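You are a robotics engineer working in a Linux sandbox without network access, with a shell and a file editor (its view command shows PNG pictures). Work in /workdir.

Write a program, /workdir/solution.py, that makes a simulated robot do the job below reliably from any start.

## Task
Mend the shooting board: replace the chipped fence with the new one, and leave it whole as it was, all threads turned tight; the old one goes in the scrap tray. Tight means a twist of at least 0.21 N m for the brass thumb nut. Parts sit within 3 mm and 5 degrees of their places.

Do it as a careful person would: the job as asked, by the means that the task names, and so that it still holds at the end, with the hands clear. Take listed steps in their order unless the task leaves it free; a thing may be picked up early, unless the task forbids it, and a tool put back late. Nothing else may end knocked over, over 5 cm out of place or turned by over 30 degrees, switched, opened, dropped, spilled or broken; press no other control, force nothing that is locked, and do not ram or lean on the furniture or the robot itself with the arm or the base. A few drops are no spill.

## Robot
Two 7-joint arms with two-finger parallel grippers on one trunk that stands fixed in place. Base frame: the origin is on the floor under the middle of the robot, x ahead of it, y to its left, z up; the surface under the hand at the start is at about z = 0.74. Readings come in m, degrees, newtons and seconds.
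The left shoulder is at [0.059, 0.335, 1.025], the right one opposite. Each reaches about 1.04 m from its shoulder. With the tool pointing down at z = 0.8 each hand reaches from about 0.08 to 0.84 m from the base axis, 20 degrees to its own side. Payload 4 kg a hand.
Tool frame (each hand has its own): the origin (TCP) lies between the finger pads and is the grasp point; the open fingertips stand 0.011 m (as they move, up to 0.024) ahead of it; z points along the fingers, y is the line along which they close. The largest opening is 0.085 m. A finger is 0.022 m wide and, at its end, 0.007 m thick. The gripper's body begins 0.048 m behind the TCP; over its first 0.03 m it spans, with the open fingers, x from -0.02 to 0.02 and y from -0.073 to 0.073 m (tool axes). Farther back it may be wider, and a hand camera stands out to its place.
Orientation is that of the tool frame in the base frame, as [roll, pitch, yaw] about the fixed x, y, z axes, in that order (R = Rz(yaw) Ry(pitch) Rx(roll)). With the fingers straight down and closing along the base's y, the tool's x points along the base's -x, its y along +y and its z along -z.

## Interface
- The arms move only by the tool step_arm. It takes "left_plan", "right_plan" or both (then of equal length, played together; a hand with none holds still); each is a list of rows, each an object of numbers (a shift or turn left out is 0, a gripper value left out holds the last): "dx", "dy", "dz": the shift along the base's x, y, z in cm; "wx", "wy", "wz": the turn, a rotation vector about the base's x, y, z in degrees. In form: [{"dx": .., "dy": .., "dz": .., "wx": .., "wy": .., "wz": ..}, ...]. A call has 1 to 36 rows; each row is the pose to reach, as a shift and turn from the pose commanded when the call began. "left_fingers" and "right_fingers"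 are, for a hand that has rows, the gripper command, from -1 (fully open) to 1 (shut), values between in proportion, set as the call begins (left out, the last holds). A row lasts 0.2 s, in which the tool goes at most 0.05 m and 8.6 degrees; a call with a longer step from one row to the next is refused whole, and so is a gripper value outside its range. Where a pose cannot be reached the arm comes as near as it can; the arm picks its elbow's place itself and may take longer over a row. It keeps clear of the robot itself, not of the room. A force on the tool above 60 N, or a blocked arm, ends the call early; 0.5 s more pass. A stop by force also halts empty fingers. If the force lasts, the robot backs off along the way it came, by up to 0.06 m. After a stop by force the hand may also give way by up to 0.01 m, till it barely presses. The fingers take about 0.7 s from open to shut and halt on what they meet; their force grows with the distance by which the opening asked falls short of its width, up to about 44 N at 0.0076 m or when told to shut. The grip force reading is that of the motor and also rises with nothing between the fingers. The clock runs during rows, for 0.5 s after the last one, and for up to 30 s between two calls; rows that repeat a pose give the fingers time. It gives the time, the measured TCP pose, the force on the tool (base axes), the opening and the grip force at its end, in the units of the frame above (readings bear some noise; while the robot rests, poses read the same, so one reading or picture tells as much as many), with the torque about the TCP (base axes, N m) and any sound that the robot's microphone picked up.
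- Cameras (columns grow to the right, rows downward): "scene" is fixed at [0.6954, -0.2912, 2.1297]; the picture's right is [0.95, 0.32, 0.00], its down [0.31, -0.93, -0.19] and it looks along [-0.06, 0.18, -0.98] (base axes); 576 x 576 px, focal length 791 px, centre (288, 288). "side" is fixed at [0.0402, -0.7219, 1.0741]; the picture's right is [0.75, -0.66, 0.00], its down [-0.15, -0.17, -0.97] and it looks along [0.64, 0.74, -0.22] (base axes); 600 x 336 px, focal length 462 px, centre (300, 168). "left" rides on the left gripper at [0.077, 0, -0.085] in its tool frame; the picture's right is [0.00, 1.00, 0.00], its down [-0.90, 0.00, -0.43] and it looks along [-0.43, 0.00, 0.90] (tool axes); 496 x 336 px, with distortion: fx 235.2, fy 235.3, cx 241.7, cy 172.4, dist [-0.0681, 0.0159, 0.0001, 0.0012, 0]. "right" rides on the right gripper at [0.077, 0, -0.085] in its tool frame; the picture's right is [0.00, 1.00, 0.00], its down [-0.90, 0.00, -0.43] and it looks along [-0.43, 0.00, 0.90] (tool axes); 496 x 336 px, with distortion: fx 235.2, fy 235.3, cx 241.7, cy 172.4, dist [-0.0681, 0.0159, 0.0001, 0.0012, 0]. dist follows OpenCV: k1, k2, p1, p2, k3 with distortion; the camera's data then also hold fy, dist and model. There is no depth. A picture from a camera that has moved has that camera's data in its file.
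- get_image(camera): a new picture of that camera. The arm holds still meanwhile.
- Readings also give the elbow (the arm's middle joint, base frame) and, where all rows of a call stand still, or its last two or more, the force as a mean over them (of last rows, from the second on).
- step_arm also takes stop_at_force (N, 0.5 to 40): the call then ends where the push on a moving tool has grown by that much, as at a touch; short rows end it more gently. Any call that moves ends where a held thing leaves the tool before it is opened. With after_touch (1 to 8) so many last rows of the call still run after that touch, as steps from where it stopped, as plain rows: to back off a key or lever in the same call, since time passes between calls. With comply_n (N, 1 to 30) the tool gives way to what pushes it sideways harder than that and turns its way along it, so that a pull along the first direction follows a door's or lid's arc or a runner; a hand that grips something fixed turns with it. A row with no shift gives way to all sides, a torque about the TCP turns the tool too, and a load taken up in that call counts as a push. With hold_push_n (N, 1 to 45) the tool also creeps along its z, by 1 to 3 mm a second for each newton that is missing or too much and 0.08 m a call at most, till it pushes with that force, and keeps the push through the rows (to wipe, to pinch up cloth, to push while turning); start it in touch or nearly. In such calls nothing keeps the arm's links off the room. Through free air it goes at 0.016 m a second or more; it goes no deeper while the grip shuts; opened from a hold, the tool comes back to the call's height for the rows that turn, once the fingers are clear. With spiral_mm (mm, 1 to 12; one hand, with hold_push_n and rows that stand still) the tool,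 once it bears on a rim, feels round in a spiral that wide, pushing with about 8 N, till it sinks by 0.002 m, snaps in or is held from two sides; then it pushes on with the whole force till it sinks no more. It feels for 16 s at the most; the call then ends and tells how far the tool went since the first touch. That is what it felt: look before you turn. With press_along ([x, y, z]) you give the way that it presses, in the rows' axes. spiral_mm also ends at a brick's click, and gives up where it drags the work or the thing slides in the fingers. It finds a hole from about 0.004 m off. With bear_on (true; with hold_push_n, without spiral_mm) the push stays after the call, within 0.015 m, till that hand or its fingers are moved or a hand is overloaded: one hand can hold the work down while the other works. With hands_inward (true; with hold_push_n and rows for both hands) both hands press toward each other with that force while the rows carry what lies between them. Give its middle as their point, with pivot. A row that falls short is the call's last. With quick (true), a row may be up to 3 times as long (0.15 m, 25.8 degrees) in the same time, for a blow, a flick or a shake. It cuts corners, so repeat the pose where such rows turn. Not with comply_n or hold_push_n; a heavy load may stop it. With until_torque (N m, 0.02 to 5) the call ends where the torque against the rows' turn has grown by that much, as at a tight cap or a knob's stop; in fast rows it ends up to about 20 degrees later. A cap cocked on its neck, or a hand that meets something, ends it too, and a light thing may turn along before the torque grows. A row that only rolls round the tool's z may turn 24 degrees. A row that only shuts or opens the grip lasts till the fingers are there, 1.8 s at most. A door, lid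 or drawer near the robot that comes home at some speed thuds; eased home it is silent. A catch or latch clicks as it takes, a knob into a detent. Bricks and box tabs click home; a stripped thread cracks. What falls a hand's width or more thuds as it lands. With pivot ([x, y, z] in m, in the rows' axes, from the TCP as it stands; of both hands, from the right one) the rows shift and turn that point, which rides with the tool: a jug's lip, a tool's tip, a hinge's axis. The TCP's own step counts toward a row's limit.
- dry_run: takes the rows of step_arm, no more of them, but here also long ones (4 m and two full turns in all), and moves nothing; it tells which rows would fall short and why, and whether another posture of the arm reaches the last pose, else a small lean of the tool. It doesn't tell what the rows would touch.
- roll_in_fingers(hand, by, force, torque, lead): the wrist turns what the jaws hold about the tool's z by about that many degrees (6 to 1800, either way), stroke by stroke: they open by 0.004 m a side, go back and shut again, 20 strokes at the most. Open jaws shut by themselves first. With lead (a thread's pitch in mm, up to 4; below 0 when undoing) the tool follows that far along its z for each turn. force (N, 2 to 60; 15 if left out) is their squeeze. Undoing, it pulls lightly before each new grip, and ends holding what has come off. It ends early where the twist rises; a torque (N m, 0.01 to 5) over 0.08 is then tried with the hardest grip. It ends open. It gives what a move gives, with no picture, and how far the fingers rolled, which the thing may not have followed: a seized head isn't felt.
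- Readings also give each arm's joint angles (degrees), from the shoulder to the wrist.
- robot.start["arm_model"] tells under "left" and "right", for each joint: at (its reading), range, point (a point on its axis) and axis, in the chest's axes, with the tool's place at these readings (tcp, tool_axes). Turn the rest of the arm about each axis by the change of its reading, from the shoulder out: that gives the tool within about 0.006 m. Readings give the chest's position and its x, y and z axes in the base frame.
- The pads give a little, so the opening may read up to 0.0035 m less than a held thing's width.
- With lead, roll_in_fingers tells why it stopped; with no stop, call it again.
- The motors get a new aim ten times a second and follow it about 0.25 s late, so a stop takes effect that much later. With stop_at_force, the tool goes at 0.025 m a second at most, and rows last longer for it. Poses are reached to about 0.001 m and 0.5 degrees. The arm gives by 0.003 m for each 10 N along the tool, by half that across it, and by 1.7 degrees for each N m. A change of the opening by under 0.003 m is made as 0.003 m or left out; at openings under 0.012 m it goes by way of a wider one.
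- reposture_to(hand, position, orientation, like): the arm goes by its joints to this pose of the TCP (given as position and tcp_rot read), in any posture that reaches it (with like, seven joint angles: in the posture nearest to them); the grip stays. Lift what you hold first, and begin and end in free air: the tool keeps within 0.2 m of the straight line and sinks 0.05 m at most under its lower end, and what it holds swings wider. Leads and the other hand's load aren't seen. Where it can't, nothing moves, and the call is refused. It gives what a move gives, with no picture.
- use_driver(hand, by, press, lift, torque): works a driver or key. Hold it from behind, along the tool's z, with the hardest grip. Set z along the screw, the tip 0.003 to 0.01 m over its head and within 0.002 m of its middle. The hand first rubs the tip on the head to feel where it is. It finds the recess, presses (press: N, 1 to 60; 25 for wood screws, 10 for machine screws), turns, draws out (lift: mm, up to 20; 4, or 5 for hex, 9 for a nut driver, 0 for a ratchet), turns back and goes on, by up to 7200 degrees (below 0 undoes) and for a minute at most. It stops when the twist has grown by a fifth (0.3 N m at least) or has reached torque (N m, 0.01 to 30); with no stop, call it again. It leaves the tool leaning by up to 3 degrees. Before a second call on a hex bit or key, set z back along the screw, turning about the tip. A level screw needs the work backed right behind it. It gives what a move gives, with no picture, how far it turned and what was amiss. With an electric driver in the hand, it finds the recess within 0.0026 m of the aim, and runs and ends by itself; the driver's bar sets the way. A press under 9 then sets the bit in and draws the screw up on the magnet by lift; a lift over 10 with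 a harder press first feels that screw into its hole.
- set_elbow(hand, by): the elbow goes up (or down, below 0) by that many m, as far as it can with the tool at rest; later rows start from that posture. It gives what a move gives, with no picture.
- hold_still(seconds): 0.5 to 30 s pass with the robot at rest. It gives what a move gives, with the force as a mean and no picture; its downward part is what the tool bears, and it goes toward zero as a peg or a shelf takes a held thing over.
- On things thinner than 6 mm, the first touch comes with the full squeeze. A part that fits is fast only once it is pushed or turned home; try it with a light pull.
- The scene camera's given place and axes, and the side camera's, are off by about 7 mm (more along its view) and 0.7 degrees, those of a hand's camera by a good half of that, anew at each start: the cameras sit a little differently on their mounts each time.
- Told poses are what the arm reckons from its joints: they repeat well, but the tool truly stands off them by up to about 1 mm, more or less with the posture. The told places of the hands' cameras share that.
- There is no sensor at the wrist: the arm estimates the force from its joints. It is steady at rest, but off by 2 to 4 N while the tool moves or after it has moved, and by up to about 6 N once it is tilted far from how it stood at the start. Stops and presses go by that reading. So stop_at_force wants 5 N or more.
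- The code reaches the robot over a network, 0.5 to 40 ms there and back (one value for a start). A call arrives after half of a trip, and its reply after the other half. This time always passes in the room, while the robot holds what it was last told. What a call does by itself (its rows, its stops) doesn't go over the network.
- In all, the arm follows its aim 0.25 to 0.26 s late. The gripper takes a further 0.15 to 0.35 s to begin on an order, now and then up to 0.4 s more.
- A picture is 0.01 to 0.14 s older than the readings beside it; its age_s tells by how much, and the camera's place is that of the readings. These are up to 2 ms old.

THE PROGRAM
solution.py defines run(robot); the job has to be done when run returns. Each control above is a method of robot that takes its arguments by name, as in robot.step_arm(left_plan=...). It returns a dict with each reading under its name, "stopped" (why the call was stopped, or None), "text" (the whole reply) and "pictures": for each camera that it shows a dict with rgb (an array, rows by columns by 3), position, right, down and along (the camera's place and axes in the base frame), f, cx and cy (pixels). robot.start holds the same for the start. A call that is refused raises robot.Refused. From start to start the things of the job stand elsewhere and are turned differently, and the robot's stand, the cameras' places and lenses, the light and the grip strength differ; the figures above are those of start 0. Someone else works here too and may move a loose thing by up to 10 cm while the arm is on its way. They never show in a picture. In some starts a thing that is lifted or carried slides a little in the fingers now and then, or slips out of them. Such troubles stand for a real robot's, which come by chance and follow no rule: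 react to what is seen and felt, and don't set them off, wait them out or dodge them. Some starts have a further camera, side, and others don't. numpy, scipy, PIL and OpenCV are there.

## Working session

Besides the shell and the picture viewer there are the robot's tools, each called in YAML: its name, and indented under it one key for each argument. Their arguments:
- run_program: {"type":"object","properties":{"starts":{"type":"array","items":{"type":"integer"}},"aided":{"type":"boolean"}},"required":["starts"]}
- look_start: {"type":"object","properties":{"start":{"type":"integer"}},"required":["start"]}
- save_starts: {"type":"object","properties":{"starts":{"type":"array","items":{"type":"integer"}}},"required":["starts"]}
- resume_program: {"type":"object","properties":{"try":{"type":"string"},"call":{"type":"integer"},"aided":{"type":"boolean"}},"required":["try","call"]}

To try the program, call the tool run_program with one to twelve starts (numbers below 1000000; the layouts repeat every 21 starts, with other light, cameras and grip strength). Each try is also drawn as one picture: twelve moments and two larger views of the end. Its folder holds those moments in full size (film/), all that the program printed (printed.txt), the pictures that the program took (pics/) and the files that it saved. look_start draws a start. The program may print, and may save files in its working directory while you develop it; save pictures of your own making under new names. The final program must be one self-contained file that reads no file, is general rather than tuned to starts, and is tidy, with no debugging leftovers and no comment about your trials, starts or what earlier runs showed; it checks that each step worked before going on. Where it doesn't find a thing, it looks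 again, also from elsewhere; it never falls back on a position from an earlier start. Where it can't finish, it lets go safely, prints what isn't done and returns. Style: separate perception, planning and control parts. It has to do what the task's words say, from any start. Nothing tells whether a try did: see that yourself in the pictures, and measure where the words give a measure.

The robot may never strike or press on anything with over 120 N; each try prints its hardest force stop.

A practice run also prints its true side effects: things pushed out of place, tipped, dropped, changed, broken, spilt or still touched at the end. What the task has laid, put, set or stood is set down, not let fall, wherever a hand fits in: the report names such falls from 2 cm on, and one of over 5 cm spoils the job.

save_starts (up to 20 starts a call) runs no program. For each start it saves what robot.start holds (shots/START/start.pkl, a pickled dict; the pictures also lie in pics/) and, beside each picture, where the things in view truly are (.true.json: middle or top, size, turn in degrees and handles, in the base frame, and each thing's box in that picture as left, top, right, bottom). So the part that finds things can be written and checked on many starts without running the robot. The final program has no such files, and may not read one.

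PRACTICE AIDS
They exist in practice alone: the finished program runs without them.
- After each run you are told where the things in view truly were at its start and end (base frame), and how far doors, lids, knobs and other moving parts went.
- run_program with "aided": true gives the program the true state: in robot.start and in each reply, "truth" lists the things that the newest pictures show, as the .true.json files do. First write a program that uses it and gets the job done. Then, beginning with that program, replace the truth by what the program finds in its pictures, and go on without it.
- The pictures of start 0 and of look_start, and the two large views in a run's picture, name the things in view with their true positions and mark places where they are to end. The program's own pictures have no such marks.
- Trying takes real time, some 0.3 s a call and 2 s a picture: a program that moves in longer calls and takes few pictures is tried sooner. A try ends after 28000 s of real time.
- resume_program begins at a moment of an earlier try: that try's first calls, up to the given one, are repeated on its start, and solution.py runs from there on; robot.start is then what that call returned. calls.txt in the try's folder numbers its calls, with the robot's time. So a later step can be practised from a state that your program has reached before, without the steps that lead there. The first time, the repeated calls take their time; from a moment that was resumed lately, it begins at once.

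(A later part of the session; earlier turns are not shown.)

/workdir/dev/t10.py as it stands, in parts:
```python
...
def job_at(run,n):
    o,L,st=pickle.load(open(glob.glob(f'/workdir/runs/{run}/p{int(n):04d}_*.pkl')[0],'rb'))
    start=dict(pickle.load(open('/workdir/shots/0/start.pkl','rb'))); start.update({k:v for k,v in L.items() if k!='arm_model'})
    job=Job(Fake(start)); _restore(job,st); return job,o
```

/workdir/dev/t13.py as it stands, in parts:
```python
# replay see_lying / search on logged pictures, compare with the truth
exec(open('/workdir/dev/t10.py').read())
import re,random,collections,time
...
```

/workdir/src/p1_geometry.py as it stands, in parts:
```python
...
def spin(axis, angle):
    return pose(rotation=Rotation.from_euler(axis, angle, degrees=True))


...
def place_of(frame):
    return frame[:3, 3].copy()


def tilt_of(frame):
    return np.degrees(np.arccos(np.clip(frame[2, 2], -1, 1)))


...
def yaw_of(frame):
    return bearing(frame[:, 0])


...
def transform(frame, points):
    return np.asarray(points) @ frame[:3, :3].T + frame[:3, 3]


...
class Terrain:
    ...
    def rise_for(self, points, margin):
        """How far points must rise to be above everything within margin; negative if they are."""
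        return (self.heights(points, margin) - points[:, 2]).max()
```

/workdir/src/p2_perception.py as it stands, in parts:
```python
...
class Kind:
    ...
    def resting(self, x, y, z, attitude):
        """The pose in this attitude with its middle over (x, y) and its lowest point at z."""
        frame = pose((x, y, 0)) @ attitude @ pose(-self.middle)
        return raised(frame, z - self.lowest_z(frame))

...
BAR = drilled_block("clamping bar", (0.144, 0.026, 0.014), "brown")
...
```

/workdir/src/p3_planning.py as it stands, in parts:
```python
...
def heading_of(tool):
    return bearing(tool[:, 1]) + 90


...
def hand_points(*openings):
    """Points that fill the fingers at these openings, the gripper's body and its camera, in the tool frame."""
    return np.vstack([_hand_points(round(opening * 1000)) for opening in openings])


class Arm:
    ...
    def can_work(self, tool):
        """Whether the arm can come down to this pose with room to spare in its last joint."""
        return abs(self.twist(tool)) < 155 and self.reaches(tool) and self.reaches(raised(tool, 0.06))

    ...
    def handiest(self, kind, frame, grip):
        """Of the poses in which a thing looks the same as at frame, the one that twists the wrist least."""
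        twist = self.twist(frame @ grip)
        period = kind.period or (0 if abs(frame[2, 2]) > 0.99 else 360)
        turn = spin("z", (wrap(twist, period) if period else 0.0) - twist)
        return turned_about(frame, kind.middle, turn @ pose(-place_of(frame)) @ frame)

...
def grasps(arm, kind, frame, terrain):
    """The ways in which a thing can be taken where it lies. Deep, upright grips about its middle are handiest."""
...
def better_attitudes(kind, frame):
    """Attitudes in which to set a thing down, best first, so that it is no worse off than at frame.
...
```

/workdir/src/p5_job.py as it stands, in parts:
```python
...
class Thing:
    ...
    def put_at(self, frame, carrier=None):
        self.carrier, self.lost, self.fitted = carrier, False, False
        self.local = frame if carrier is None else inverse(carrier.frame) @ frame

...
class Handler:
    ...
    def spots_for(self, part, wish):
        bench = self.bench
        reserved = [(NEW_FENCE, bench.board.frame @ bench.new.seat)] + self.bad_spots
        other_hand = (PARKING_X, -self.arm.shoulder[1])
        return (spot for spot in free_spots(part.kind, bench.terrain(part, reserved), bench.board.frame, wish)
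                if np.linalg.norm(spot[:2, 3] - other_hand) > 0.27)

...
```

```bash
cd /workdir; cat src/p2_perception.py
```

```text
# ======================================================================================================
# Perception
# ======================================================================================================

# Surfaces as log brightness, log red/green and log green/blue, each less that of the table top.
PALETTE = {
    "table": (0.0, 0.0, 0.0),
    "wood": (0.75, 0.165, 0.34),
    "white": (1.05, 0.02, 0.06),
    "pale": (1.05, 0.08, 0.20),
    "grey": (0.25, 0.07, 0.14),
    "brown": (0.0, 0.30, 0.25),
    "brass": (0.4, 0.23, 0.72),
    "red": (0.1, 0.85, 0.07),
}
GLARING = ("wood", "white", "pale", "brass")    # bright or shiny enough to be overexposed
GAMMA = 2.2
PALETTE_SPREAD = np.array([0.4, 0.05, 0.07])
WORK_AREA = ((0.15, 1.05), (-0.75, 0.6))
STUD_SPAN = 0.10
STUD_LINE = (0.03, -0.07)    # the middle between the studs, in the board's frame
STUD_TOP = 0.082
BOARD_TOP = 0.032
TRAY_FLOOR = 0.006
PITCH = 0.00125
COLLAR = 0.006               # height of the narrow collar under a thumb nut's head
NUT_TILTS = (0, 46, 90, 180)    # a nut rests upright, on collar and rim, on its rim or upside down


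class Kind:
    """A kind of thing: its size and shape, and the turn after which it looks the same (0 if round).

    falls are the attitudes, besides the upright one, in which it is looked for after a fall.
    """

    def __init__(self, name, size, slabs, period, falls=(), middle=None, spacing=0.004):
        self.name, self.period, self.falls = name, period, falls
        self.length, self.width, self.height = size
        self.middle = UP * (middle or self.height / 2)
        self.shape = Shape(slabs, spacing)

    def resting(self, x, y, z, attitude):
        """The pose in this attitude with its middle over (x, y) and its lowest point at z."""
        frame = pose((x, y, 0)) @ attitude @ pose(-self.middle)
        return raised(frame, z - self.lowest_z(frame))

    def lowest_z(self, frame):
        return transform(frame, self.shape.corners)[:, 2].min()


def drilled_block(name, size, colour):
    holes = [Slab(circle(0.0046, (x, 0), 16), 0, size[2]) for x in (-STUD_SPAN / 2, STUD_SPAN / 2)]
    falls = [spin("y", pitch) @ spin("x", roll) for pitch in (0, -12, 12, -25, 25) for roll in (0, 90, -35, 35)]
    return Kind(name, size, [Slab(oblong(*size[:2]), 0, size[2], colour)] + holes, 180, falls[1:], spacing=0.003)


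def thumb_nut():
    slabs = [Slab(circle(0.0149), COLLAR, 0.017, "brass"), Slab(circle(0.009, corners=16), 0, COLLAR, "brass", 0.6),
             Slab(circle(0.0044, corners=16), 0, 0.017)]
    falls = [spin("y", 180)] + [spin("z", yaw) @ spin("y", tilt)
                                for tilt in NUT_TILTS[1:3] for yaw in range(0, 360, 30)]
    return Kind("thumb nut", (0.0293, 0.0293, 0.017), slabs, 0, falls, middle=0.0115)


def shooting_board():
    runway = Slab(rectangle(-0.12, -0.06, -0.165, 0.165), 0, 0.02, "white", 0.1)
    deck = Slab(rectangle(-0.06, 0.12, -0.165, 0.165), 0, BOARD_TOP, "wood")
    studs = [Slab(circle(0.004, np.add(STUD_LINE, (x, 0)), 8), BOARD_TOP, STUD_TOP, "grey", 0)
             for x in (-STUD_SPAN / 2, STUD_SPAN / 2)]
    screws = [Slab(circle(0.004, (x, y), 10), BOARD_TOP, BOARD_TOP, weight=0.5)
              for x in (-0.04, 0.10) for y in (-0.145, 0.145)]
    return Kind("shooting board", (0.24, 0.33, BOARD_TOP), [runway, deck, *studs, *screws], 360)


def scrap_tray():
    walls = [oblong(0.23, 0.007) + (0, side * 0.0565) for side in (-1, 1)]
    walls += [oblong(0.007, 0.106) + (side * 0.1115, 0) for side in (-1, 1)]
    floor = Slab(oblong(0.23, 0.12), 0, TRAY_FLOOR, "red", 0.1)
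    return Kind("scrap tray", (0.23, 0.12, 0.032), [floor] + [Slab(wall, 0, 0.032, "red") for wall in walls], 180)


BOARD, TRAY, NUT = shooting_board(), scrap_tray(), thumb_nut()
OLD_FENCE = drilled_block("chipped fence", (0.178, 0.038, 0.024), "grey")
NEW_FENCE = drilled_block("new fence", (0.178, 0.038, 0.024), "pale")
BAR = drilled_block("clamping bar", (0.144, 0.026, 0.014), "brown")


def fingertip(opening):
    """How far the fingertips stand ahead of the TCP; they swing forward as they close."""
    return np.sqrt(0.0573 ** 2 - (opening / 2 - 0.0054) ** 2) - 0.0328


def finger_slabs(opening):
    """Generous boxes round both fingers, in the tool frame."""
    gap, tip = opening / 2, fingertip(opening)
    slabs = []
    for depth, inner, outer, back, front in ((0.011, gap, gap + 0.008, tip - 0.038, tip),
                                             (0.008, gap + 0.004, gap + 0.019, -0.06, tip - 0.014),
                                             (0.019, gap / 2 + 0.005, gap + 0.013, -0.08, tip - 0.042),
                                             (0.014, gap, gap + 0.036, -0.06, tip - 0.047),
                                             (0.014, gap, 0.075, -0.09, tip - 0.058)):
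        slabs += [Slab(rectangle(-depth, depth, inner, outer), back, front),
                  Slab(rectangle(-depth, depth, -outer, -inner), back, front)]
    return slabs


def coolest_dim_tone(tones):
    """The tone of the table top, which is dim and cooler in colour than anything on it."""
    dim = tones[(tones[..., 0] > np.log(35)) & (tones[..., 0] < np.log(110))]
    if not len(dim):
        return np.array([np.log(60), 0, 0])
    warmth = dim[:, 1] + dim[:, 2]
    return np.median(dim[warmth < np.percentile(warmth, 15) + 0.1], axis=0)


class View:
    """A picture and its camera. For a hand's camera, tool and opening tell where the fingers are.

    Colours are judged against the table's; where the picture shows too little of it, against table_tone.
    """

    def __init__(self, picture, mount=np.eye(4), tool=None, opening=None, table_tone=None):
        self.rgb = picture["rgb"].astype(np.float32)
        self.told = pose(picture["position"])
        axes = np.column_stack([picture["right"], picture["down"], picture["along"]])
        self.told[:3, :3] = Rotation.from_matrix(axes).as_matrix()
        self.camera = self.told @ mount
        self.focal = np.array([picture["f"], picture.get("fy", picture["f"])])
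        self.centre = np.array([picture["cx"], picture["cy"]]) - 0.5
        self.distortion = picture.get("dist", (0, 0, 0, 0, 0))
        self.tool, self.opening = tool, opening
        red, green, blue = np.moveaxis((self.rgb / 255) ** GAMMA, 2, 0)    # blur moves no edge in linear light
        self.opponent = np.dstack([(red + green + blue) / 3, red - green, (red + green) / 2 - blue])
        smooth = cv2.GaussianBlur(self.rgb, (0, 0), 1.0) + 4
        tones = np.log(np.dstack([smooth.mean(axis=2), smooth[..., 0] / smooth[..., 1],
                                  smooth[..., 1] / smooth[..., 2]]))
        self.table_tone = coolest_dim_tone(tones)
        if table_tone is not None and (self.table_tone - table_tone)[1:].sum() > 0.06:
            self.table_tone = table_tone
        errors = np.array([(tones - self.table_tone - tone) / PALETTE_SPREAD for tone in PALETTE.values()])
        glare = (smooth.max(axis=2) > 245) & np.isin(list(PALETTE), GLARING)[:, None, None]
        errors[glare] = np.maximum(errors[glare], 0) * (0, 1, 1)    # glare only ever takes colour away
        misfits = (errors ** 2).sum(axis=3)
        self.masks = dict(zip(PALETTE, misfits - misfits.min(axis=0) < 1.0))

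    def project(self, points):
        local = transform(inverse(self.camera), points)
        depth = np.maximum(local[:, 2], 1e-3)
        x, y = np.clip(local[:, 0] / depth, -2, 2), np.clip(local[:, 1] / depth, -2, 2)
        k1, k2, p1, p2, k3 = self.distortion
        r2 = x * x + y * y
        radial = 1 + r2 * (k1 + r2 * (k2 + r2 * k3))
        return np.column_stack([x * radial + 2 * p1 * x * y + p2 * (r2 + 2 * x * x),
                                y * radial + 2 * p2 * x * y + p1 * (r2 + 2 * y * y)]) * self.focal + self.centre

    def sees(self, points, others=(), border=4):
        """Which points lie in the picture, hidden neither by the fingers nor by others, (kind, pose) pairs."""
        pixels, eye = self.project(points), place_of(self.camera)
        seen = np.all((pixels > border) & (pixels < np.array(self.rgb.shape[1::-1]) - 1 - border), axis=1)
        if self.tool is not None and seen.any():
            to_tool = inverse(self.tool)
            local = transform(to_tool, points[seen])
            seen[seen] = ~np.any([slab.blocks(transform(to_tool, eye), local, 0.001)
                                  for slab in finger_slabs(self.opening)], axis=0)
        for kind, frame in others:
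            seen &= ~kind.shape.blocks(frame, eye, points, 0.0015)
        return seen

    def colour_at(self, points, colour, others=()):
        """For each point 1 if it has the colour, -1 if it has another, 0 if it cannot be seen."""
        seen = self.sees(points, others, border=1)
        column, row = np.rint(self.project(points[seen])).astype(int).T
        votes = np.zeros(len(points), np.float32)
        votes[seen] = 2.0 * self.masks[colour][row, column] - 1
        return votes

    def edge_offsets(self, pixels, normals, darkening, reach):
        """Distance along each normal to the likeliest edge within reach pixels; NaN where there is none.

        Where darkening is set, only edges count that get darker along the normal.
        """
        steps = np.arange(-reach - 2, reach + 2.01, 0.5)
        tangents = normals[:, ::-1] * (1, -1)
        profiles = 0
        for aside in (-1, 0, 1):
            grid = ((pixels + aside * tangents)[:, None] + steps[:, None] * normals[:, None]).astype(np.float32)
            profiles = profiles + cv2.remap(self.opponent, grid[..., 0], grid[..., 1], cv2.INTER_CUBIC,
                                            borderMode=cv2.BORDER_REPLICATE) / 3
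        slope = (profiles[:, 3:-1] + profiles[:, 4:] - profiles[:, 1:-3] - profiles[:, :-4]) / 3
        to_grey_levels = 255 / GAMMA * np.maximum(profiles[..., 0].mean(axis=1), 0.005) ** (1 / GAMMA - 1)
        strength = np.linalg.norm(slope, axis=2) * to_grey_levels[:, None]
        strength[darkening[:, None] & (slope[..., 0] > 0)] = 0
        before, here, after = strength[:, :-2], strength[:, 1:-1], strength[:, 2:]
        steps = steps[3:-3]
        merit = np.where((here > before) & (here >= after) & (here > 3.0),
                         np.sqrt(here) * np.exp(-(steps / reach) ** 2), 0)
        rows, best = np.arange(len(pixels)), merit.argmax(axis=1)
        before, here, after = before[rows, best], here[rows, best], after[rows, best]
        offsets = steps[best] + 0.25 * (after - before) / np.maximum(2 * here - before - after, 1e-6)
        return np.where(merit[rows, best] > 0, offsets, np.nan)


class Fit:
    """A fitted pose and its covariance, with the shares of its lengthwise and crosswise outline that lie on
    edges, of its lit faces that have the thing's colour and of its surroundings that have it too."""

    def __init__(self, frame, covariance=np.eye(6), supports=(0.0,), colour=0.0, spill=0.0):
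        self.frame, self.covariance, self.colour, self.spill = frame, covariance, colour, spill
        self.support, self.lengthwise_support = min(supports), supports[0]
        self.good = self.support > (0.6 if colour > 0.5 else 0.8)
        self.merit = self.support + 0.5 * (colour - spill)


class Outline:
    """The edge points of a thing that a camera sees, with their pixels, image normals and weights.

    At creases, which shiny brass has not, a shaded face lies beyond the edge along the normal.
    """

    def __init__(self, view, kind, frame, others):
        shape, eye = kind.shape, place_of(view.camera)
        facing = np.einsum("nfk,nk->nf", shape.faces, transform(inverse(frame), eye) - shape.points) > 0
        keep = facing.any(axis=1) & ~(shape.rounded & facing.all(axis=1)) & (shape.weights > 0)
        points = transform(frame, shape.points[keep])
        keep[keep] = view.sees(points, others) & ~shape.blocks(frame, eye, points, -0.0003)
        facing, sharp, spans = facing[keep], shape.sharp[keep], shape.spans[keep] @ frame[:3, :3].T
        self.points = transform(frame, shape.points[keep])
        self.pixels = view.project(self.points)
        tangents = view.project(self.points + 1e-4 * shape.tangents[keep] @ frame[:3, :3].T) - self.pixels
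        normals = tangents[:, ::-1] * (-1, 1) / np.maximum(np.linalg.norm(tangents, axis=1), 1e-9)[:, None]
        breadths = np.column_stack([((view.project(self.points + spans[:, face]) - self.pixels) * normals).sum(axis=1)
                                    for face in (0, 1)])
        upness = shape.faces[keep] @ frame[2, :3]
        lit = facing & (upness > 0.4)
        blurred = sharp & (facing & (np.abs(breadths) > 0.4) & (np.abs(breadths) < 3)).any(axis=1)
        self.weights = shape.weights[keep] * np.where(lit.any(axis=1), 1, 0.3) * np.where(blurred, 0.1, 1)
        self.creases = facing.all(axis=1) & (np.ptp(upness, axis=1) > 0.6) & (np.abs(breadths) >= 3).all(axis=1) \
            & (shape.colours[keep] != "brass")
        shaded = breadths[np.arange(len(breadths)), upness.argmin(axis=1)]
        self.normals = normals * np.where(shaded < 0, -1, 1)[:, None]
        self.lengthwise = np.abs(shape.tangents[keep, 0]) > 0.7
        self._kind, self._frame, self._keep, self._lit = kind, frame, keep, lit & sharp[:, None]

    def colour_shares(self, view, others):
        """The shares of the lit faces and of the background next to them that have the thing's colours."""
        shape, frame, eye = self._kind.shape, self._frame, place_of(view.camera)
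        rows, faces = np.nonzero(self._lit)
        index = np.flatnonzero(self._keep)[rows]
        inside = transform(frame, shape.points[index] + 0.15 * shape.spans[index, faces])
        beside = transform(frame, shape.points[index] + 0.004 * shape.faces[index, 1 - faces])
        free = ~shape.blocks(frame, eye, eye + 2 * (beside - eye), 0.002)
        shares = []
        for spots, colours in ((inside, shape.colours[index]), (beside[free], shape.colours[index][free])):
            votes = np.concatenate([[]] + [view.colour_at(spots[colours == colour], colour, others)
                                           for colour in set(colours)])
            shares.append((votes > 0).sum() / max((votes != 0).sum(), 4))
        return shares


def fit_pose(view, kind, guess, spread, others=(), reaches=(10, 7, 5, 3, 2, 2)):
    """Move a thing from guess until its outline lies on the picture's edges.

    spread is how far the guess may be off: along and about the thing's own x, y and z.
    """
    axes = np.kron(np.eye(2), guess[:3, :3].T)
    prior = axes.T @ np.diag(1 / np.square(spread)) @ axes
    frame = guess
    for reach in reaches:
        outline = Outline(view, kind, frame, others)
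        points, weights = outline.points, outline.weights
        if len(points) < 12:
            return Fit(frame)
        offsets = view.edge_offsets(outline.pixels, outline.normals, outline.creases, reach)
        found, offsets = np.isfinite(offsets), np.nan_to_num(offsets)
        pull = np.column_stack([((view.project(points + 1e-5 * axis) - outline.pixels) * outline.normals).sum(axis=1)
                                for axis in np.eye(3)]) / 1e-5
        jacobian = np.hstack([pull, np.radians(np.cross(points - place_of(frame), pull))])
        step, strayed = np.zeros(6), difference(frame, guess)
        for scale in (reach / 2, reach / 4, reach / 6):
            trust = found * weights / (1 + ((offsets - jacobian @ step) / scale) ** 2) ** 2 / (reach / 3) ** 2
            covariance = np.linalg.inv(jacobian.T @ (trust[:, None] * jacobian) + prior)
            step = covariance @ (jacobian.T @ (trust * offsets) - prior @ strayed)
        frame = displaced(frame, step)
    on_edge = found & (np.abs(offsets - jacobian @ step) < 0.9)
    groups = (outline.lengthwise, ~outline.lengthwise) if kind.period else (weights > 0,)
    supports = [weights[on_edge & group].sum() / max(weights[group].sum(), 6.0) for group in groups]
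    return Fit(frame, covariance, supports, *outline.colour_shares(view, others))


def best_fit(fits):
    return max(fits, key=lambda fit: fit.merit, default=Fit(None))


def in_line_with_its_like(view, kind, points, others):
    """Which points are seen in line with another thing of the same size, which is not to be taken for this one."""
    eye, in_line = place_of(view.camera), np.zeros(len(points), bool)
    for other, frame in others:
        if other.length == kind.length:
            in_line |= other.shape.blocks(frame, eye, 2 * points - eye, 0.002)
    return in_line


def likely_places(view, kind, top, others, count=3):
    """Positions and yaws, best first, where the colours at this height match a thing seen from above."""
    cell = 0.004 if kind.width > 0.1 else 0.002
    xs, ys = np.arange(*WORK_AREA[0], cell), np.arange(*WORK_AREA[1], cell)
    grid = np.stack(np.meshgrid(xs, ys, [top], indexing="ij"), axis=-1).reshape(-1, 3)
    slabs = [slab for slab in kind.shape.solids if slab.weight > 0]
    votes = {}
    for colour in {slab.colour for slab in slabs}:
        vote = view.colour_at(grid, colour)
        vote[vote > 0] *= ~in_line_with_its_like(view, kind, grid[vote > 0], others)
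        votes[colour] = vote.reshape(len(xs), len(ys))
    half = int(np.hypot(kind.length, kind.width) / 2 / cell) + 6
    best, best_yaw = np.full((len(xs), len(ys)), -np.inf), np.zeros((len(xs), len(ys)))
    for yaw in np.arange(0, max(kind.period, 1), 5.0):
        score = 0
        for colour, vote in votes.items():
            inside = np.zeros((2 * half + 1, 2 * half + 1), np.uint8)
            for slab in slabs:
                corners = slab.polygon @ spin("z", yaw)[:2, :2].T / cell + half
                if slab.colour == colour:
                    cv2.fillConvexPoly(inside, np.rint(corners[:, ::-1] * 16).astype(np.int32), 1, shift=4)
            around = cv2.dilate(inside, np.ones((9, 9), np.uint8)) - inside
            kernel = (inside / inside.sum() - 0.5 * around / around.sum()).astype(np.float32)
            score = score + cv2.filter2D(vote, -1, kernel, borderType=cv2.BORDER_CONSTANT) / len(votes)
        best_yaw[score > best] = yaw
        best = np.maximum(best, score)
    places = []
    while len(places) < count and best.max() > max(0.1, 0.6 * places[0][2] if places else 0):
        i, j = np.unravel_index(best.argmax(), best.shape)
        places.append((np.array([xs[i], ys[j], top]), best_yaw[i, j], best.max()))
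        best[np.hypot(*np.meshgrid(xs - xs[i], ys - ys[j], indexing="ij")) < max(kind.width, kind.length / 2)] = 0
    return [place[:2] for place in places]


def resting_like(kind, frame, eye, terrain):
    """The pose of rest that looks most like this one from eye. On a stud or a brink the height stays as seen."""
    if kind is NUT:
        tilt = min(NUT_TILTS, key=lambda rest: abs(rest - tilt_of(frame)))
        attitude = spin("z", bearing(frame[:, 2])) @ spin("y", tilt)
    else:
        attitude = spin("z", yaw_of(frame)) @ spin("x", 90 * (abs(frame[2, 1]) > abs(frame[2, 2])))
    middle, rest = transform(frame, kind.middle), turned_about(frame, kind.middle, attitude)
    low, high = (terrain.heights([middle], margin)[0] for margin in (-0.005, 0.003))
    return displaced(rest, (middle - eye) / (middle - eye)[2] * (low - kind.lowest_z(rest)) * (low == high))


def settled(view, kind, fit, others):
    """The fit made again for a part at rest on what is under it, unless the part is seen to be propped up."""
    if not kind.falls:
        return fit
    eye, terrain = place_of(view.camera), Terrain(others)
    guess = resting_like(kind, fit.frame, eye, terrain)
    rest = fit_pose(view, kind, guess, np.repeat([0.002, 0.5], 3), others, reaches=(5, 3, 2, 2))
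    sunk = transform(fit.frame, kind.middle)[2] < transform(guess, kind.middle)[2] - 0.004
    if sunk or rest.merit > fit.merit - 0.12:
        rest.frame = resting_like(kind, rest.frame, eye, terrain)
        return rest
    if kind is not NUT and fit.frame[2, 2] < 0:    # a block is the same either way up
        fit.frame = fit.frame @ pose(kind.middle) @ spin("x", 180) @ pose(-kind.middle)
    return fit


def discover(view, kind, others):
    """Search a picture for a thing, wherever and however it may lie. Returns the best fit."""
    eye, terrain = place_of(view.camera), Terrain(others)

    def is_plausible(fit):
        middle = transform(fit.frame, [kind.middle])
        buried = kind.falls and terrain.rise_for(middle, -0.004) > 0.008
        return fit.colour > 0.5 and not buried and not in_line_with_its_like(view, kind, middle, others)[0]

    turn = 15 if kind is NUT else 6 if kind.falls else 1
    spread = (0.008, 0.008, 0.008, turn, turn, max(turn, 4))
    spots = []
    for point, yaw in likely_places(view, kind, TABLE_Z + kind.height + 0.015 * bool(kind.falls), others):
        for height in (0, BOARD_TOP, 0.056, STUD_TOP)[:4 if kind.falls else 1]:
            x, y, _ = eye + (point - eye) * (TABLE_Z + height + kind.height - eye[2]) / (point[2] - eye[2])
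            if terrain.heights([(x, y)], kind.length / 2)[0] > TABLE_Z + height - 0.015:
                spots.append((x, y, TABLE_Z + height, yaw))
    fits = []
    for attitudes in ([np.eye(4)], kind.falls):
        guesses = [kind.resting(x, y, z, spin("z", yaw) @ attitude) for x, y, z, yaw in spots for attitude in attitudes]
        trials = [(fit_pose(view, kind, guess, spread, others), guess) for guess in guesses]
        trials.sort(key=lambda trial: -trial[0].lengthwise_support)
        fits += [fit for fit, _ in trials]
        fits += [fit_pose(view, kind, guess @ pose((share * kind.length, 0, 0)), spread, others)
                 for _, guess in trials[:3] for share in (-0.08, -0.04, 0.04, 0.08)]
        best = best_fit(filter(is_plausible, fits))
        if best.support > 0.9 and best.colour > 0.8:
            break
    return best if best.frame is None else settled(view, kind, best, others)


def calibrate_mount(views, fits):
    """How a hand's camera really sits, from the board's fitted pose in views from several sides.

    Returns the correction to the camera's told pose, the board's pose and the largest misfit left.
    """
    noise = np.diag(np.repeat([0.0005, 0.1], 3) ** 2)
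    sightings = [(view.told, inverse(view.camera) @ fit.frame, np.linalg.cholesky(9 * fit.covariance + noise))
                 for view, fit in zip(views, fits)]

    def unpack(values):
        return displaced(np.eye(4), values[:6]), level(values[6], values[7], TABLE_Z, values[8])

    def misfits(values):
        mount, board = unpack(values)
        errors = [np.linalg.solve(spread, difference(told @ mount @ seen, board)) for told, seen, spread in sightings]
        return np.concatenate(errors + [values[:6] / np.repeat([0.005, 0.5], 3)])

    first = best_fit(fits).frame
    start = np.concatenate([np.zeros(6), first[:2, 3], [yaw_of(first)]])
    result = least_squares(misfits, start, x_scale=[0.001] * 3 + [0.1] * 3 + [0.001, 0.001, 0.1], loss="soft_l1",
                           f_scale=2)
    return *unpack(result.x), np.abs(result.fun[:-6]).max()
```

```bash
cd /workdir; cat src/p4_control.py; cat dev/t10.py; cat dev/build.sh; ls runs/027_start55 | head -20; ls runs/027_start55/state*
```

```text
# ======================================================================================================
# Control
# ======================================================================================================

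class Trouble(Exception):
    """A step did not work; a fresh attempt may."""


class FellShort(Trouble):
    """A hand did not get to the end of its way."""


class Hand:
    """One arm with its gripper and camera. frame is the measured tool pose, aim the commanded one.

    surroundings(thing) gives the terrain without that thing.
    """

    ROW_KEYS = ("dx", "dy", "dz", "wx", "wy", "wz")
    FULL_OPENING = 0.085
    BERTH = 0.016

    def __init__(self, robot, name, surroundings):
        self.robot, self.name, self.surroundings = robot, name, surroundings
        self.arm = Arm(robot.start, name)
        self._read(robot.start)
        self.aim = self.frame
        self.mount, self.calibrated, self.table_tone = np.eye(4), False, None
        self.load, self.width, self.shortfalls = None, 0.0, 0

    def _read(self, reply):
        def reading(key):
            return reply[f"{self.name}_{key}"]

        self.frame = pose(reading("position"), Rotation.from_euler("xyz", reading("tcp_rot"), degrees=True))
        self.opening, self.joints = reading("opening"), np.array(reading("joint angles"))
        self.force, self.torque = np.array(reading("force")), np.array(reading("ft_torque"))

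    def look(self):
        picture = self.robot.get_image(camera=self.name)["pictures"][self.name]
        view = View(picture, self.mount, self.frame, self.opening, self.table_tone)
        self.table_tone = view.table_tone
        return view

    def holds(self):
        return self.opening > self.width - 0.004

    def presses(self):
        return np.linalg.norm(self.force) > 8

    def lag(self):
        """How far the tool stays above where it was sent."""
        return self.frame[2, 3] - self.aim[2, 3]

    def relaxed(self):
        """The commanded pose, moved sideways to where the tool is."""
        return displaced(self.aim, difference(self.frame, self.aim)[:3] * (1, 1, 0))

    def follow(self, path, opening=None, **options):
        """Run along a path of tool poses. Returns False if the move ended early or fell short."""
        if opening is not None:
            options[f"{self.name}_fingers"] = float(np.clip(1 - 2 * opening / self.FULL_OPENING, -1, 1))
        finished = True
        while path and finished:
            part, path = path[:36], path[36:]
            rows = [dict(zip(self.ROW_KEYS, map(float, difference(frame, self.aim) * np.repeat([100, 1], 3))))
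                    for frame in part]
            reply = self.robot.step_arm(**{f"{self.name}_plan": rows}, **options)
            self._read(reply)
            finished = not reply["stopped"] and is_near(self.frame, part[-1], 0.008, 5)
            held_back = not reply["stopped"] and self.presses()
            self.aim = part[-1] if finished or held_back else self._stop_on([self.aim] + part)
        if self.load is not None and not self.holds():
            dropped, self.load = self.load, None
            dropped.lose()
            raise Trouble(f"the {dropped.kind.name} left the fingers")
        return finished

    def _stop_on(self, path):
        """After a stop the commanded pose lies on the path, as far along as the tool got."""
        def distance(frame):
            return np.linalg.norm(difference(frame, self.frame) * np.repeat([1, 0.001], 3))

        end = min(range(len(path)), key=lambda index: distance(path[index]))
        nearby = [displaced(path[end], difference(neighbour, path[end]) * share)
                  for neighbour in path[max(end - 1, 0):end + 2] for share in np.linspace(0, 1, 21)]
        nearest = min(nearby, key=distance)
        return nearest if distance(nearest) < 0.003 else self.frame

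    def move(self, goal, step=0.04, **options):
        return self.follow(straight_path(self.aim, goal, step) + [goal], **options)

    def set_fingers(self, opening):
        self.follow([self.aim], opening)

    def back_off(self, distance):
        self.move(self.aim @ pose((0, 0, -distance)), step=0.015)

    def _clearing(self, opening=None):
        """A function that tells how far a tool pose must rise for the hand and its load to pass over things.

        A long load gets more room, since an end of it may dip.
        """
        terrain, load = self.surroundings(self.load), self.load
        bodies = [(hand_points(self.opening, opening or self.opening), self.BERTH)]
        if load is not None:
            bodies.append((transform(load.local, load.kind.shape.points), self.BERTH + 0.1 * load.kind.length))
        return lambda tool: max(terrain.rise_for(transform(tool, points), self.BERTH) + room for points, room in bodies)

    def above(self, tool, opening=None):
        """The tool pose, raised if need be so that the hand and its load are clear of everything."""
        return raised(tool, max(0.0, self._clearing(opening)(tool)))

    def travel(self, goal, opening=None):
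        """Go as near above goal as is clear, over everything between, turning the way the last joint allows.

        A load is carried low, so that it cannot fall far; the empty hand goes high on all but short ways.
        In the free air at the end, aim is set right by the measured pose.
        """
        by_joint = self.arm.azimuth(self.aim) + self.arm.roll_sign * self.joints[6]
        heading = by_joint + wrap(heading_of(self.aim) - by_joint)
        swing = self.arm.azimuth(goal) + self.arm.twist(goal) - heading
        rise_for, goal, loaded = self._clearing(opening), self.above(goal, opening), self.load is not None
        line = straight_path(self.aim, goal, 0.02 if loaded else 0.04, swing=swing)
        stations = [self.aim, *map(self.arm.within_reach, line[:-1]), goal]
        needs = np.array([tool[2, 3] + rise_for(tool) for tool in stations])
        if not loaded and np.linalg.norm(difference(goal, self.aim)[:2]) > 0.05:
            needs = np.maximum(needs, CLEAR_Z + fingertip(0))
        path = arched_path(stations, needs, sag=loaded)
        if not self.follow(path + straight_path(path[-1], goal, 0.02), opening) or self.presses():
            if self.presses():
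                self.move(displaced(self.frame, 0.025 * self.force / np.linalg.norm(self.force)), step=0.01)
            self.shortfalls += 1
            raise FellShort(f"the {self.name} hand did not get to where it was sent")
        self.aim = displaced(goal, difference(self.frame, goal) * (0.5 if is_near(self.frame, goal, 0.003, 2) else 1))

    def unwind(self, goal, joints):
        """Rise well clear of the table and go to goal by the joints, into the posture nearest to these angles."""
        self.move(raised(self.aim, goal[2, 3] - self.aim[2, 3]))
        if self.frame[2, 3] < CLEAR_Z + 0.08:
            raise FellShort(f"the {self.name} hand cannot rise")
        orientation = Rotation.from_matrix(goal[:3, :3]).as_euler("xyz", degrees=True)
        self._read(self.robot.reposture_to(hand=self.name, position=place_of(goal).tolist(),
                                           orientation=orientation.tolist(), like=list(joints)))
        self.aim = self.frame

    def grip(self, width, span=0.0):
        """Close the fingers; tells whether something this wide, or as wide as span at most, is between them."""
        self.width = width
        self.set_fingers(0.0)
        return self.holds() and self.opening < max(width, span) + 0.003

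    def release(self):
        """Open the fingers a little; what they held then lies where it is."""
        if self.load is not None:
            self.load.put_at(self.load.frame)
            self.load = None
        self.set_fingers(max(self.width, self.opening) + 0.011)

    def ease_down(self, depth):
        """Go down in small steps so that nothing is pressed hard. Returns False if the way is blocked."""
        floor = self.aim[2, 3] - depth
        while self.aim[2, 3] > floor + 1e-6:
            self.follow([raised(self.aim, -min(0.0015, self.aim[2, 3] - floor))])
            if self.lag() > 0.0017:
                return False
        return True

    def touch_down(self, floor):
        """Go down, to the pose floor at most, until the hand is borne up; tells whether it is.

        The force reading alone can stop the hand in mid-air, so the touch is proved by small steps.
        """
        self.move(floor, step=0.003, stop_at_force=6)
        return not self.ease_down(self.aim[2, 3] - floor[2, 3] + 0.003)

    def feel_round(self, radius):
        """Move in a spiral while pressing lightly, until the load sinks; tells whether it did."""
        height, path = self.frame[2, 3], spiral_path(raised(self.aim, self.lag() - 0.0027), radius)
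        for index in range(0, len(path), 5):
            self.follow(path[index:index + 5])
            if self.frame[2, 3] < height - 0.001:
                self.follow([self.relaxed()])
                return True
        return False

    def comes_up(self):
        """Pull gently; tells whether the load follows. If it does not, the pull is taken off again."""
        start, height = self.aim, self.frame[2, 3]
        self.move(raised(start, 0.004 + self.lag()), step=0.002)
        if self.frame[2, 3] - height > 0.002:
            return True
        self.move(start)
        return False
import pickle,glob,numpy as np,os,sys
os.chdir('/tmp')
src=''.join(open(f).read() for f in sorted(glob.glob('/workdir/src/p*.py')))+'\nFIRST,LAST,STATE,CALL0=0,99,"",0\n'+open('/workdir/dev/hooks.py').read()
exec(compile(src,'core','exec'))
class Fake:
    Refused=RuntimeError
    def __init__(s,start): s.start=start; s.n=0; s.last=start
def job_at(run,n):
    o,L,st=pickle.load(open(glob.glob(f'/workdir/runs/{run}/p{int(n):04d}_*.pkl')[0],'rb'))
    start=dict(pickle.load(open('/workdir/shots/0/start.pkl','rb'))); start.update({k:v for k,v in L.items() if k!='arm_model'})
    job=Job(Fake(start)); _restore(job,st); return job,o
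#!/bin/sh
# build.sh final | build.sh dev [FIRST LAST [STATE CALL0]]
cd /workdir
cat src/p*.py > solution.py
if [ "$1" = dev ]; then
  printf '\nFIRST, LAST, STATE, CALL0 = %s, %s, "%s", %s\n' "${2:-0}" "${3:-99}" "${4:-}" "${5:-0}" >> solution.py
  cat dev/hooks.py $EXTRA >> solution.py
fi
python3 -c "import ast;ast.parse(open('solution.py').read())" && wc -l solution.py
calls.txt
film
film.png
log.txt
p0353_right.pkl
p0355_right.pkl
p0357_right.pkl
p0359_right.pkl
p0361_right.pkl
p0367_right.pkl
p0369_right.pkl
p0376_right.pkl
p0378_right.pkl
p0387_right.pkl
p0396_right.pkl
p0406_right.pkl
p0416_right.pkl
p0418_right.pkl
p0429_right.pkl
p0431_right.pkl
runs/027_start55/state0350.pkl
runs/027_start55/state0426.pkl
runs/027_start55/state0487.pkl
runs/027_start55/state0572.pkl
runs/027_start55/state0677.pkl
runs/027_start55/state0783.pkl
runs/027_start55/state0861.pkl
runs/027_start55/state0971.pkl
runs/027_start55/state1005.pkl
runs/027_start55/state1052.pkl
runs/027_start55/state1085.pkl
runs/027_start55/state1086.pkl
```

```bash
cd /workdir; cat > dev/t31.py <<'EOF'
exec(open('/workdir/dev/t10.py').read())
import itertools
for n in (396,):
    job,o=job_at('027_start55',n)
    r,b=job.right,job.bench
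    part=b.bar
    print(part.frame.round(3), part.lost)
    part.put_at(BAR.resting(0.6026,-0.1083,0.772,spin('z',2.8)@spin('x',90)))
    opts=r.grasps(part); print(len(opts),[(g.lean,round(g.awkwardness,1),round(g.width,3),round(heading_of(g.tool))) for g in opts[:10]])
    wish=transform(b.board.frame,(-0.24,-0.1,0))
    spots=list(itertools.islice(r.spots_for(part,wish),4)); print([place_of(s).round(3) for s in spots])
    terrain=b.terrain(part)
    for att in better_attitudes(BAR,part.frame):
        s=spots[0]
        frame=BAR.resting(*place_of(s),spin('z',yaw_of(s))@att)
        res=[]
        for g in opts[:60]:
            for place in (r.arm.handiest(BAR,frame,g.grip),frame):
                tool=place@g.grip
                res.append((round(terrain.rise_for(transform(tool,hand_points(g.width+0.01)),0.002),3), r.arm.can_work(tool), round(tilt_of(tool))))
        print(round(tilt_of(att)),sorted(res)[:5])
EOF
python3 dev/t31.py
```

```text
[[ 0.999 -0.     0.046  0.598]
 [ 0.046  0.    -0.999 -0.104]
 [ 0.     1.     0.     0.785]
 [ 0.     0.     0.     1.   ]] False
66 [(0, np.float64(0.3), 0.014, 3), (8, np.float64(0.7), 0.014, 3), (15, np.float64(1.0), 0.014, 3), (-20, np.float64(1.3), 0.014, 3), (25, np.float64(1.5), 0.014, 3), (0, np.float64(1.7), 0.014, 3), (0, np.float64(1.7), 0.014, 3), (8, np.float64(2.1), 0.014, 3), (8, np.float64(2.1), 0.014, 3), (0, np.float64(2.3), 0.014, 3)]
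[array([ 0.399, -0.064,  0.74 ]), array([ 0.414, -0.064,  0.74 ]), array([ 0.399, -0.079,  0.74 ]), array([ 0.384, -0.064,  0.74 ])]
0 [(np.float64(0.068), np.False_, 90), (np.float64(0.068), np.False_, 90), (np.float64(0.068), np.False_, 90), (np.float64(0.068), np.False_, 90), (np.float64(0.068), np.False_, 90)]
25 [(np.float64(0.035), np.True_, 115), (np.float64(0.035), np.True_, 115), (np.float64(0.035), np.True_, 115), (np.float64(0.035), np.True_, 115), (np.float64(0.035), np.True_, 115)]
25 [(np.float64(0.129), np.False_, 76), (np.float64(0.129), np.False_, 76), (np.float64(0.129), np.False_, 76), (np.float64(0.129), np.False_, 76), (np.float64(0.129), np.False_, 76)]
50 [(np.float64(0.005), np.False_, 134), (np.float64(0.005), np.False_, 134), (np.float64(0.005), np.False_, 134), (np.float64(0.005), np.False_, 134), (np.float64(0.005), np.False_, 134)]
50 [(np.float64(0.192), np.False_, 64), (np.float64(0.192), np.False_, 64), (np.float64(0.192), np.False_, 64), (np.float64(0.192), np.False_, 64), (np.float64(0.192), np.False_, 64)]
```

```bash
cd /workdir; diff <(cat old/src_026/p*.py) <(cat src/p*.py); grep -l "t9[0-9]\|t8[0-9]" runs/02[56]*/log.txt | head -30; grep -c "clamping bar.* t\(8\|9\)[0-9] \|fence.* t\(8\|9\)[0-9] " runs/02[2-6]*/log.txt | grep -v ":0"
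```

```text
543,544c543,544
< def settled(kind, frame):
<     """The fitted pose, put exactly into an attitude of rest if it is near one."""
---
> def resting_like(kind, frame, eye, terrain):
>     """The pose of rest that looks most like this one from eye. On a stud or a brink the height stays as seen."""
546,551c546,552
<         tilt = next((rest for rest in NUT_TILTS if abs(rest - tilt_of(frame)) < 14), tilt_of(frame))
<         return turned_about(frame, kind.middle, spin("z", bearing(frame[:, 2])) @ spin("y", tilt))
<     yaw, pitch, roll = Rotation.from_matrix(frame[:3, :3]).as_euler("ZYX", degrees=True)
<     if abs(pitch) < 2 and abs(wrap(roll, 90)) < 8 or not kind.falls:
<         pitch, roll = 0, roll - wrap(roll, 90)
<     return turned_about(frame, kind.middle, spin("z", yaw) @ spin("y", pitch) @ spin("x", wrap(roll + 1, 180) - 1))
---
>         tilt = min(NUT_TILTS, key=lambda rest: abs(rest - tilt_of(frame)))
>         attitude = spin("z", bearing(frame[:, 2])) @ spin("y", tilt)
>     else:
>         attitude = spin("z", yaw_of(frame)) @ spin("x", 90 * (abs(frame[2, 1]) > abs(frame[2, 2])))
>     middle, rest = transform(frame, kind.middle), turned_about(frame, kind.middle, attitude)
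>     low, high = (terrain.heights([middle], margin)[0] for margin in (-0.005, 0.003))
>     return displaced(rest, (middle - eye) / (middle - eye)[2] * (low - kind.lowest_z(rest)) * (low == high))
554,558c555,568
< def grounded(kind, frame, eye, terrain):
<     """The fitted pose, slid along the line of sight onto what bears the thing if that is near."""
<     rise = terrain.rise_for(transform(frame, kind.shape.points), -0.002)
<     sight = transform(frame, kind.middle) - eye
<     return displaced(frame, sight * rise / sight[2]) if abs(rise) < 0.004 else frame
---
> def settled(view, kind, fit, others):
>     """The fit made again for a part at rest on what is under it, unless the part is seen to be propped up."""
>     if not kind.falls:
>         return fit
>     eye, terrain = place_of(view.camera), Terrain(others)
>     guess = resting_like(kind, fit.frame, eye, terrain)
>     rest = fit_pose(view, kind, guess, np.repeat([0.002, 0.5], 3), others, reaches=(5, 3, 2, 2))
>     sunk = transform(fit.frame, kind.middle)[2] < transform(guess, kind.middle)[2] - 0.004
>     if sunk or rest.merit > fit.merit - 0.12:
>         rest.frame = resting_like(kind, rest.frame, eye, terrain)
>         return rest
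>     if kind is not NUT and fit.frame[2, 2] < 0:    # a block is the same either way up
>         fit.frame = fit.frame @ pose(kind.middle) @ spin("x", 180) @ pose(-kind.middle)
>     return fit
589c599
<     return best
---
>     return best if best.frame is None else settled(view, kind, best, others)
725,727c735,737
< def has_room(arm, tool, width, terrain, margin=0.002):
<     """Whether a hand that holds something this wide can be at this pose and let go there."""
<     return arm.can_work(tool) and terrain.rise_for(transform(tool, hand_points(width + 0.01)), margin) < 0.002
---
> def has_room(arm, tool, width, terrain, margin=0.002, gap=0.002):
>     """Whether a hand that holds something this wide can come down to within gap of this pose and let go there."""
>     return arm.can_work(tool) and terrain.rise_for(transform(tool, hand_points(width + 0.01)), margin) < gap
730c740
< def tool_to_place(arm, kind, frame, grip, width, terrain):
---
> def tool_to_place(arm, kind, frame, grip, width, terrain, gap=0.002):
733c743
<     return next((tool for tool in tools if has_room(arm, tool, width, terrain)), None)
---
>     return next((tool for tool in tools if has_room(arm, tool, width, terrain, gap=gap)), None)
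1151a1162,1166
>     def loose_nut_beside(self, part):
>         ground = Terrain([(part.kind, part.frame)])
>         return next((nut for nut in self.nuts if nut is not part and not nut.lost and not nut.fitted
>                      and ground.heights([place_of(nut.frame)], 0.05)[0] > TABLE_Z), None)
> 
1180c1195
<         fit = fit_pose(view, kind, thing.frame, (0.004, 0.004, 0.003, 0.5, 0.5, 2), others)
---
>         fit = settled(view, kind, fit_pose(view, kind, thing.frame, (0.004, 0.004, 0.003, 0.5, 0.5, 2), others), others)
1184c1199
<             self.lay(thing, grounded(kind, settled(kind, fit.frame), place_of(view.camera), Terrain(others)))
---
>             self.lay(thing, fit.frame)
1214c1229
<                 self.lay(thing, settled(thing.kind, fit.frame))
---
>                 self.lay(thing, fit.frame)
1369c1384,1385
<             self.set_right(part)
---
>             before_board = transform(self.bench.board.frame, (-0.24, self.side * 0.1, 0))
>             self.set_right(part, place_of(part.frame) if part.kind is NUT else before_board)
1390,1392c1406,1408
<     def set_right(self, part):
<         """Bring a part that lies badly one step nearer to lying the right way up, in the open and within reach."""
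<         terrain, options = self.bench.terrain(part), self.grasps(part)
---
>     def set_right(self, part, wish):
>         """Bring a part that lies badly one step nearer to lying the right way up, in the open near a point."""
>         terrain, options, spots = self.bench.terrain(part), self.grasps(part), self.spots_for(part, wish)
1394,1396c1410
<             spots = turning_spots(self.arm, terrain, self.spots_for(part, place_of(part.frame)))
<         else:
<             spots = self.spots_for(part, transform(self.bench.board.frame, (-0.24, self.side * 0.1, 0)))
---
>             spots = turning_spots(self.arm, terrain, spots)
1399,1401c1413
<         if tool is None:
<             self.drag(part)
<         else:
---
>         if tool is not None:
1404,1409c1416,1424
< 
<     def drag(self, part):
<         """Draw a part with the fingertips on its top to where there is room to grip it."""
<         hand, plan = self.hand, drag_for(self.arm, part.kind, part.frame, self.bench.terrain(part))
<         self.snags = []
<         if plan is None:
---
>             return
>         self.snags, plan = [], drag_for(self.arm, part.kind, part.frame, terrain)
>         neighbour = self.bench.loose_nut_beside(part)
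>         if plan is not None:
>             self.drag(part, *plan)
>         elif neighbour is not None and part.kind is not NUT:
>             self.find(neighbour)
>             self.set_right(neighbour, transform(self.bench.board.frame, (0.03, 0.1, 0)))
>         else:
1411c1426,1429
<         tool, shift = plan
---
> 
>     def drag(self, part, tool, shift):
>         """Draw a part along with the shut fingertips on its top."""
>         hand = self.hand
1423,1425c1441,1443
<         kind, grip = hand.load.kind, inverse(hand.load.local)
<         tool = tool_to_place(self.arm, kind, frame, grip, hand.width, self.bench.terrain(hand.load))
<         return self.arm.handiest(kind, frame, grip) @ grip if tool is None else tool
---
>         kind, grip, terrain = hand.load.kind, inverse(hand.load.local), self.bench.terrain(hand.load)
>         tools = (tool_to_place(self.arm, kind, frame, grip, hand.width, terrain, gap) for gap in (0.002, 0.008))
>         return next((tool for tool in tools if tool is not None), self.arm.handiest(kind, frame, grip) @ grip)
1470a1489,1504
>     def empty(self):
>         """Lay aside what is still held; if that keeps failing, lower it until it touches and let go there."""
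>         hand = self.hand
>         for _ in range(3):
>             if hand.load is None:
>                 return
>             with contextlib.suppress(Trouble):
>                 self.lift()
>                 self.lay_aside(place_of(hand.frame))
>         part = hand.load
>         if part is not None:
>             hand.touch_down(raised(hand.aim, TABLE_Z - part.kind.lowest_z(part.frame)))
>             hand.release()
>             part.lose()
>             hand.back_off(0.055)
> 
1717,1719c1751
<             if handler.hand.load is not None:
<                 handler.lift()
<                 handler.lay_aside(place_of(handler.hand.frame))
---
>             handler.empty()
runs/025_start37/log.txt
runs/025_start38/log.txt
runs/025_start44/log.txt
runs/025_start45/log.txt
runs/025_start48/log.txt
runs/025_start49/log.txt
runs/025_start50/log.txt
runs/025_start51/log.txt
runs/026_start34/log.txt
runs/026_start38/log.txt
runs/026_start51/log.txt
runs/026_start53/log.txt
runs/026_start54/log.txt
runs/026_start55/log.txt
runs/026_start56/log.txt
runs/026_start58/log.txt
runs/026_start60/log.txt
runs/026_start61/log.txt
runs/022_start25/log.txt:1
runs/024_start35/log.txt:20
runs/024_start36/log.txt:6
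runs/024_start37/log.txt:12
runs/024_start41/log.txt:5
runs/024_start42/log.txt:4
runs/024_start52/log.txt:1
runs/025_start37/log.txt:3
runs/025_start38/log.txt:2
runs/025_start44/log.txt:3
runs/025_start45/log.txt:6
runs/025_start50/log.txt:3
runs/025_start51/log.txt:14
runs/026_start34/log.txt:12
runs/026_start55/log.txt:19
runs/026_start56/log.txt:1
runs/026_start58/log.txt:5
runs/026_start61/log.txt:4
```

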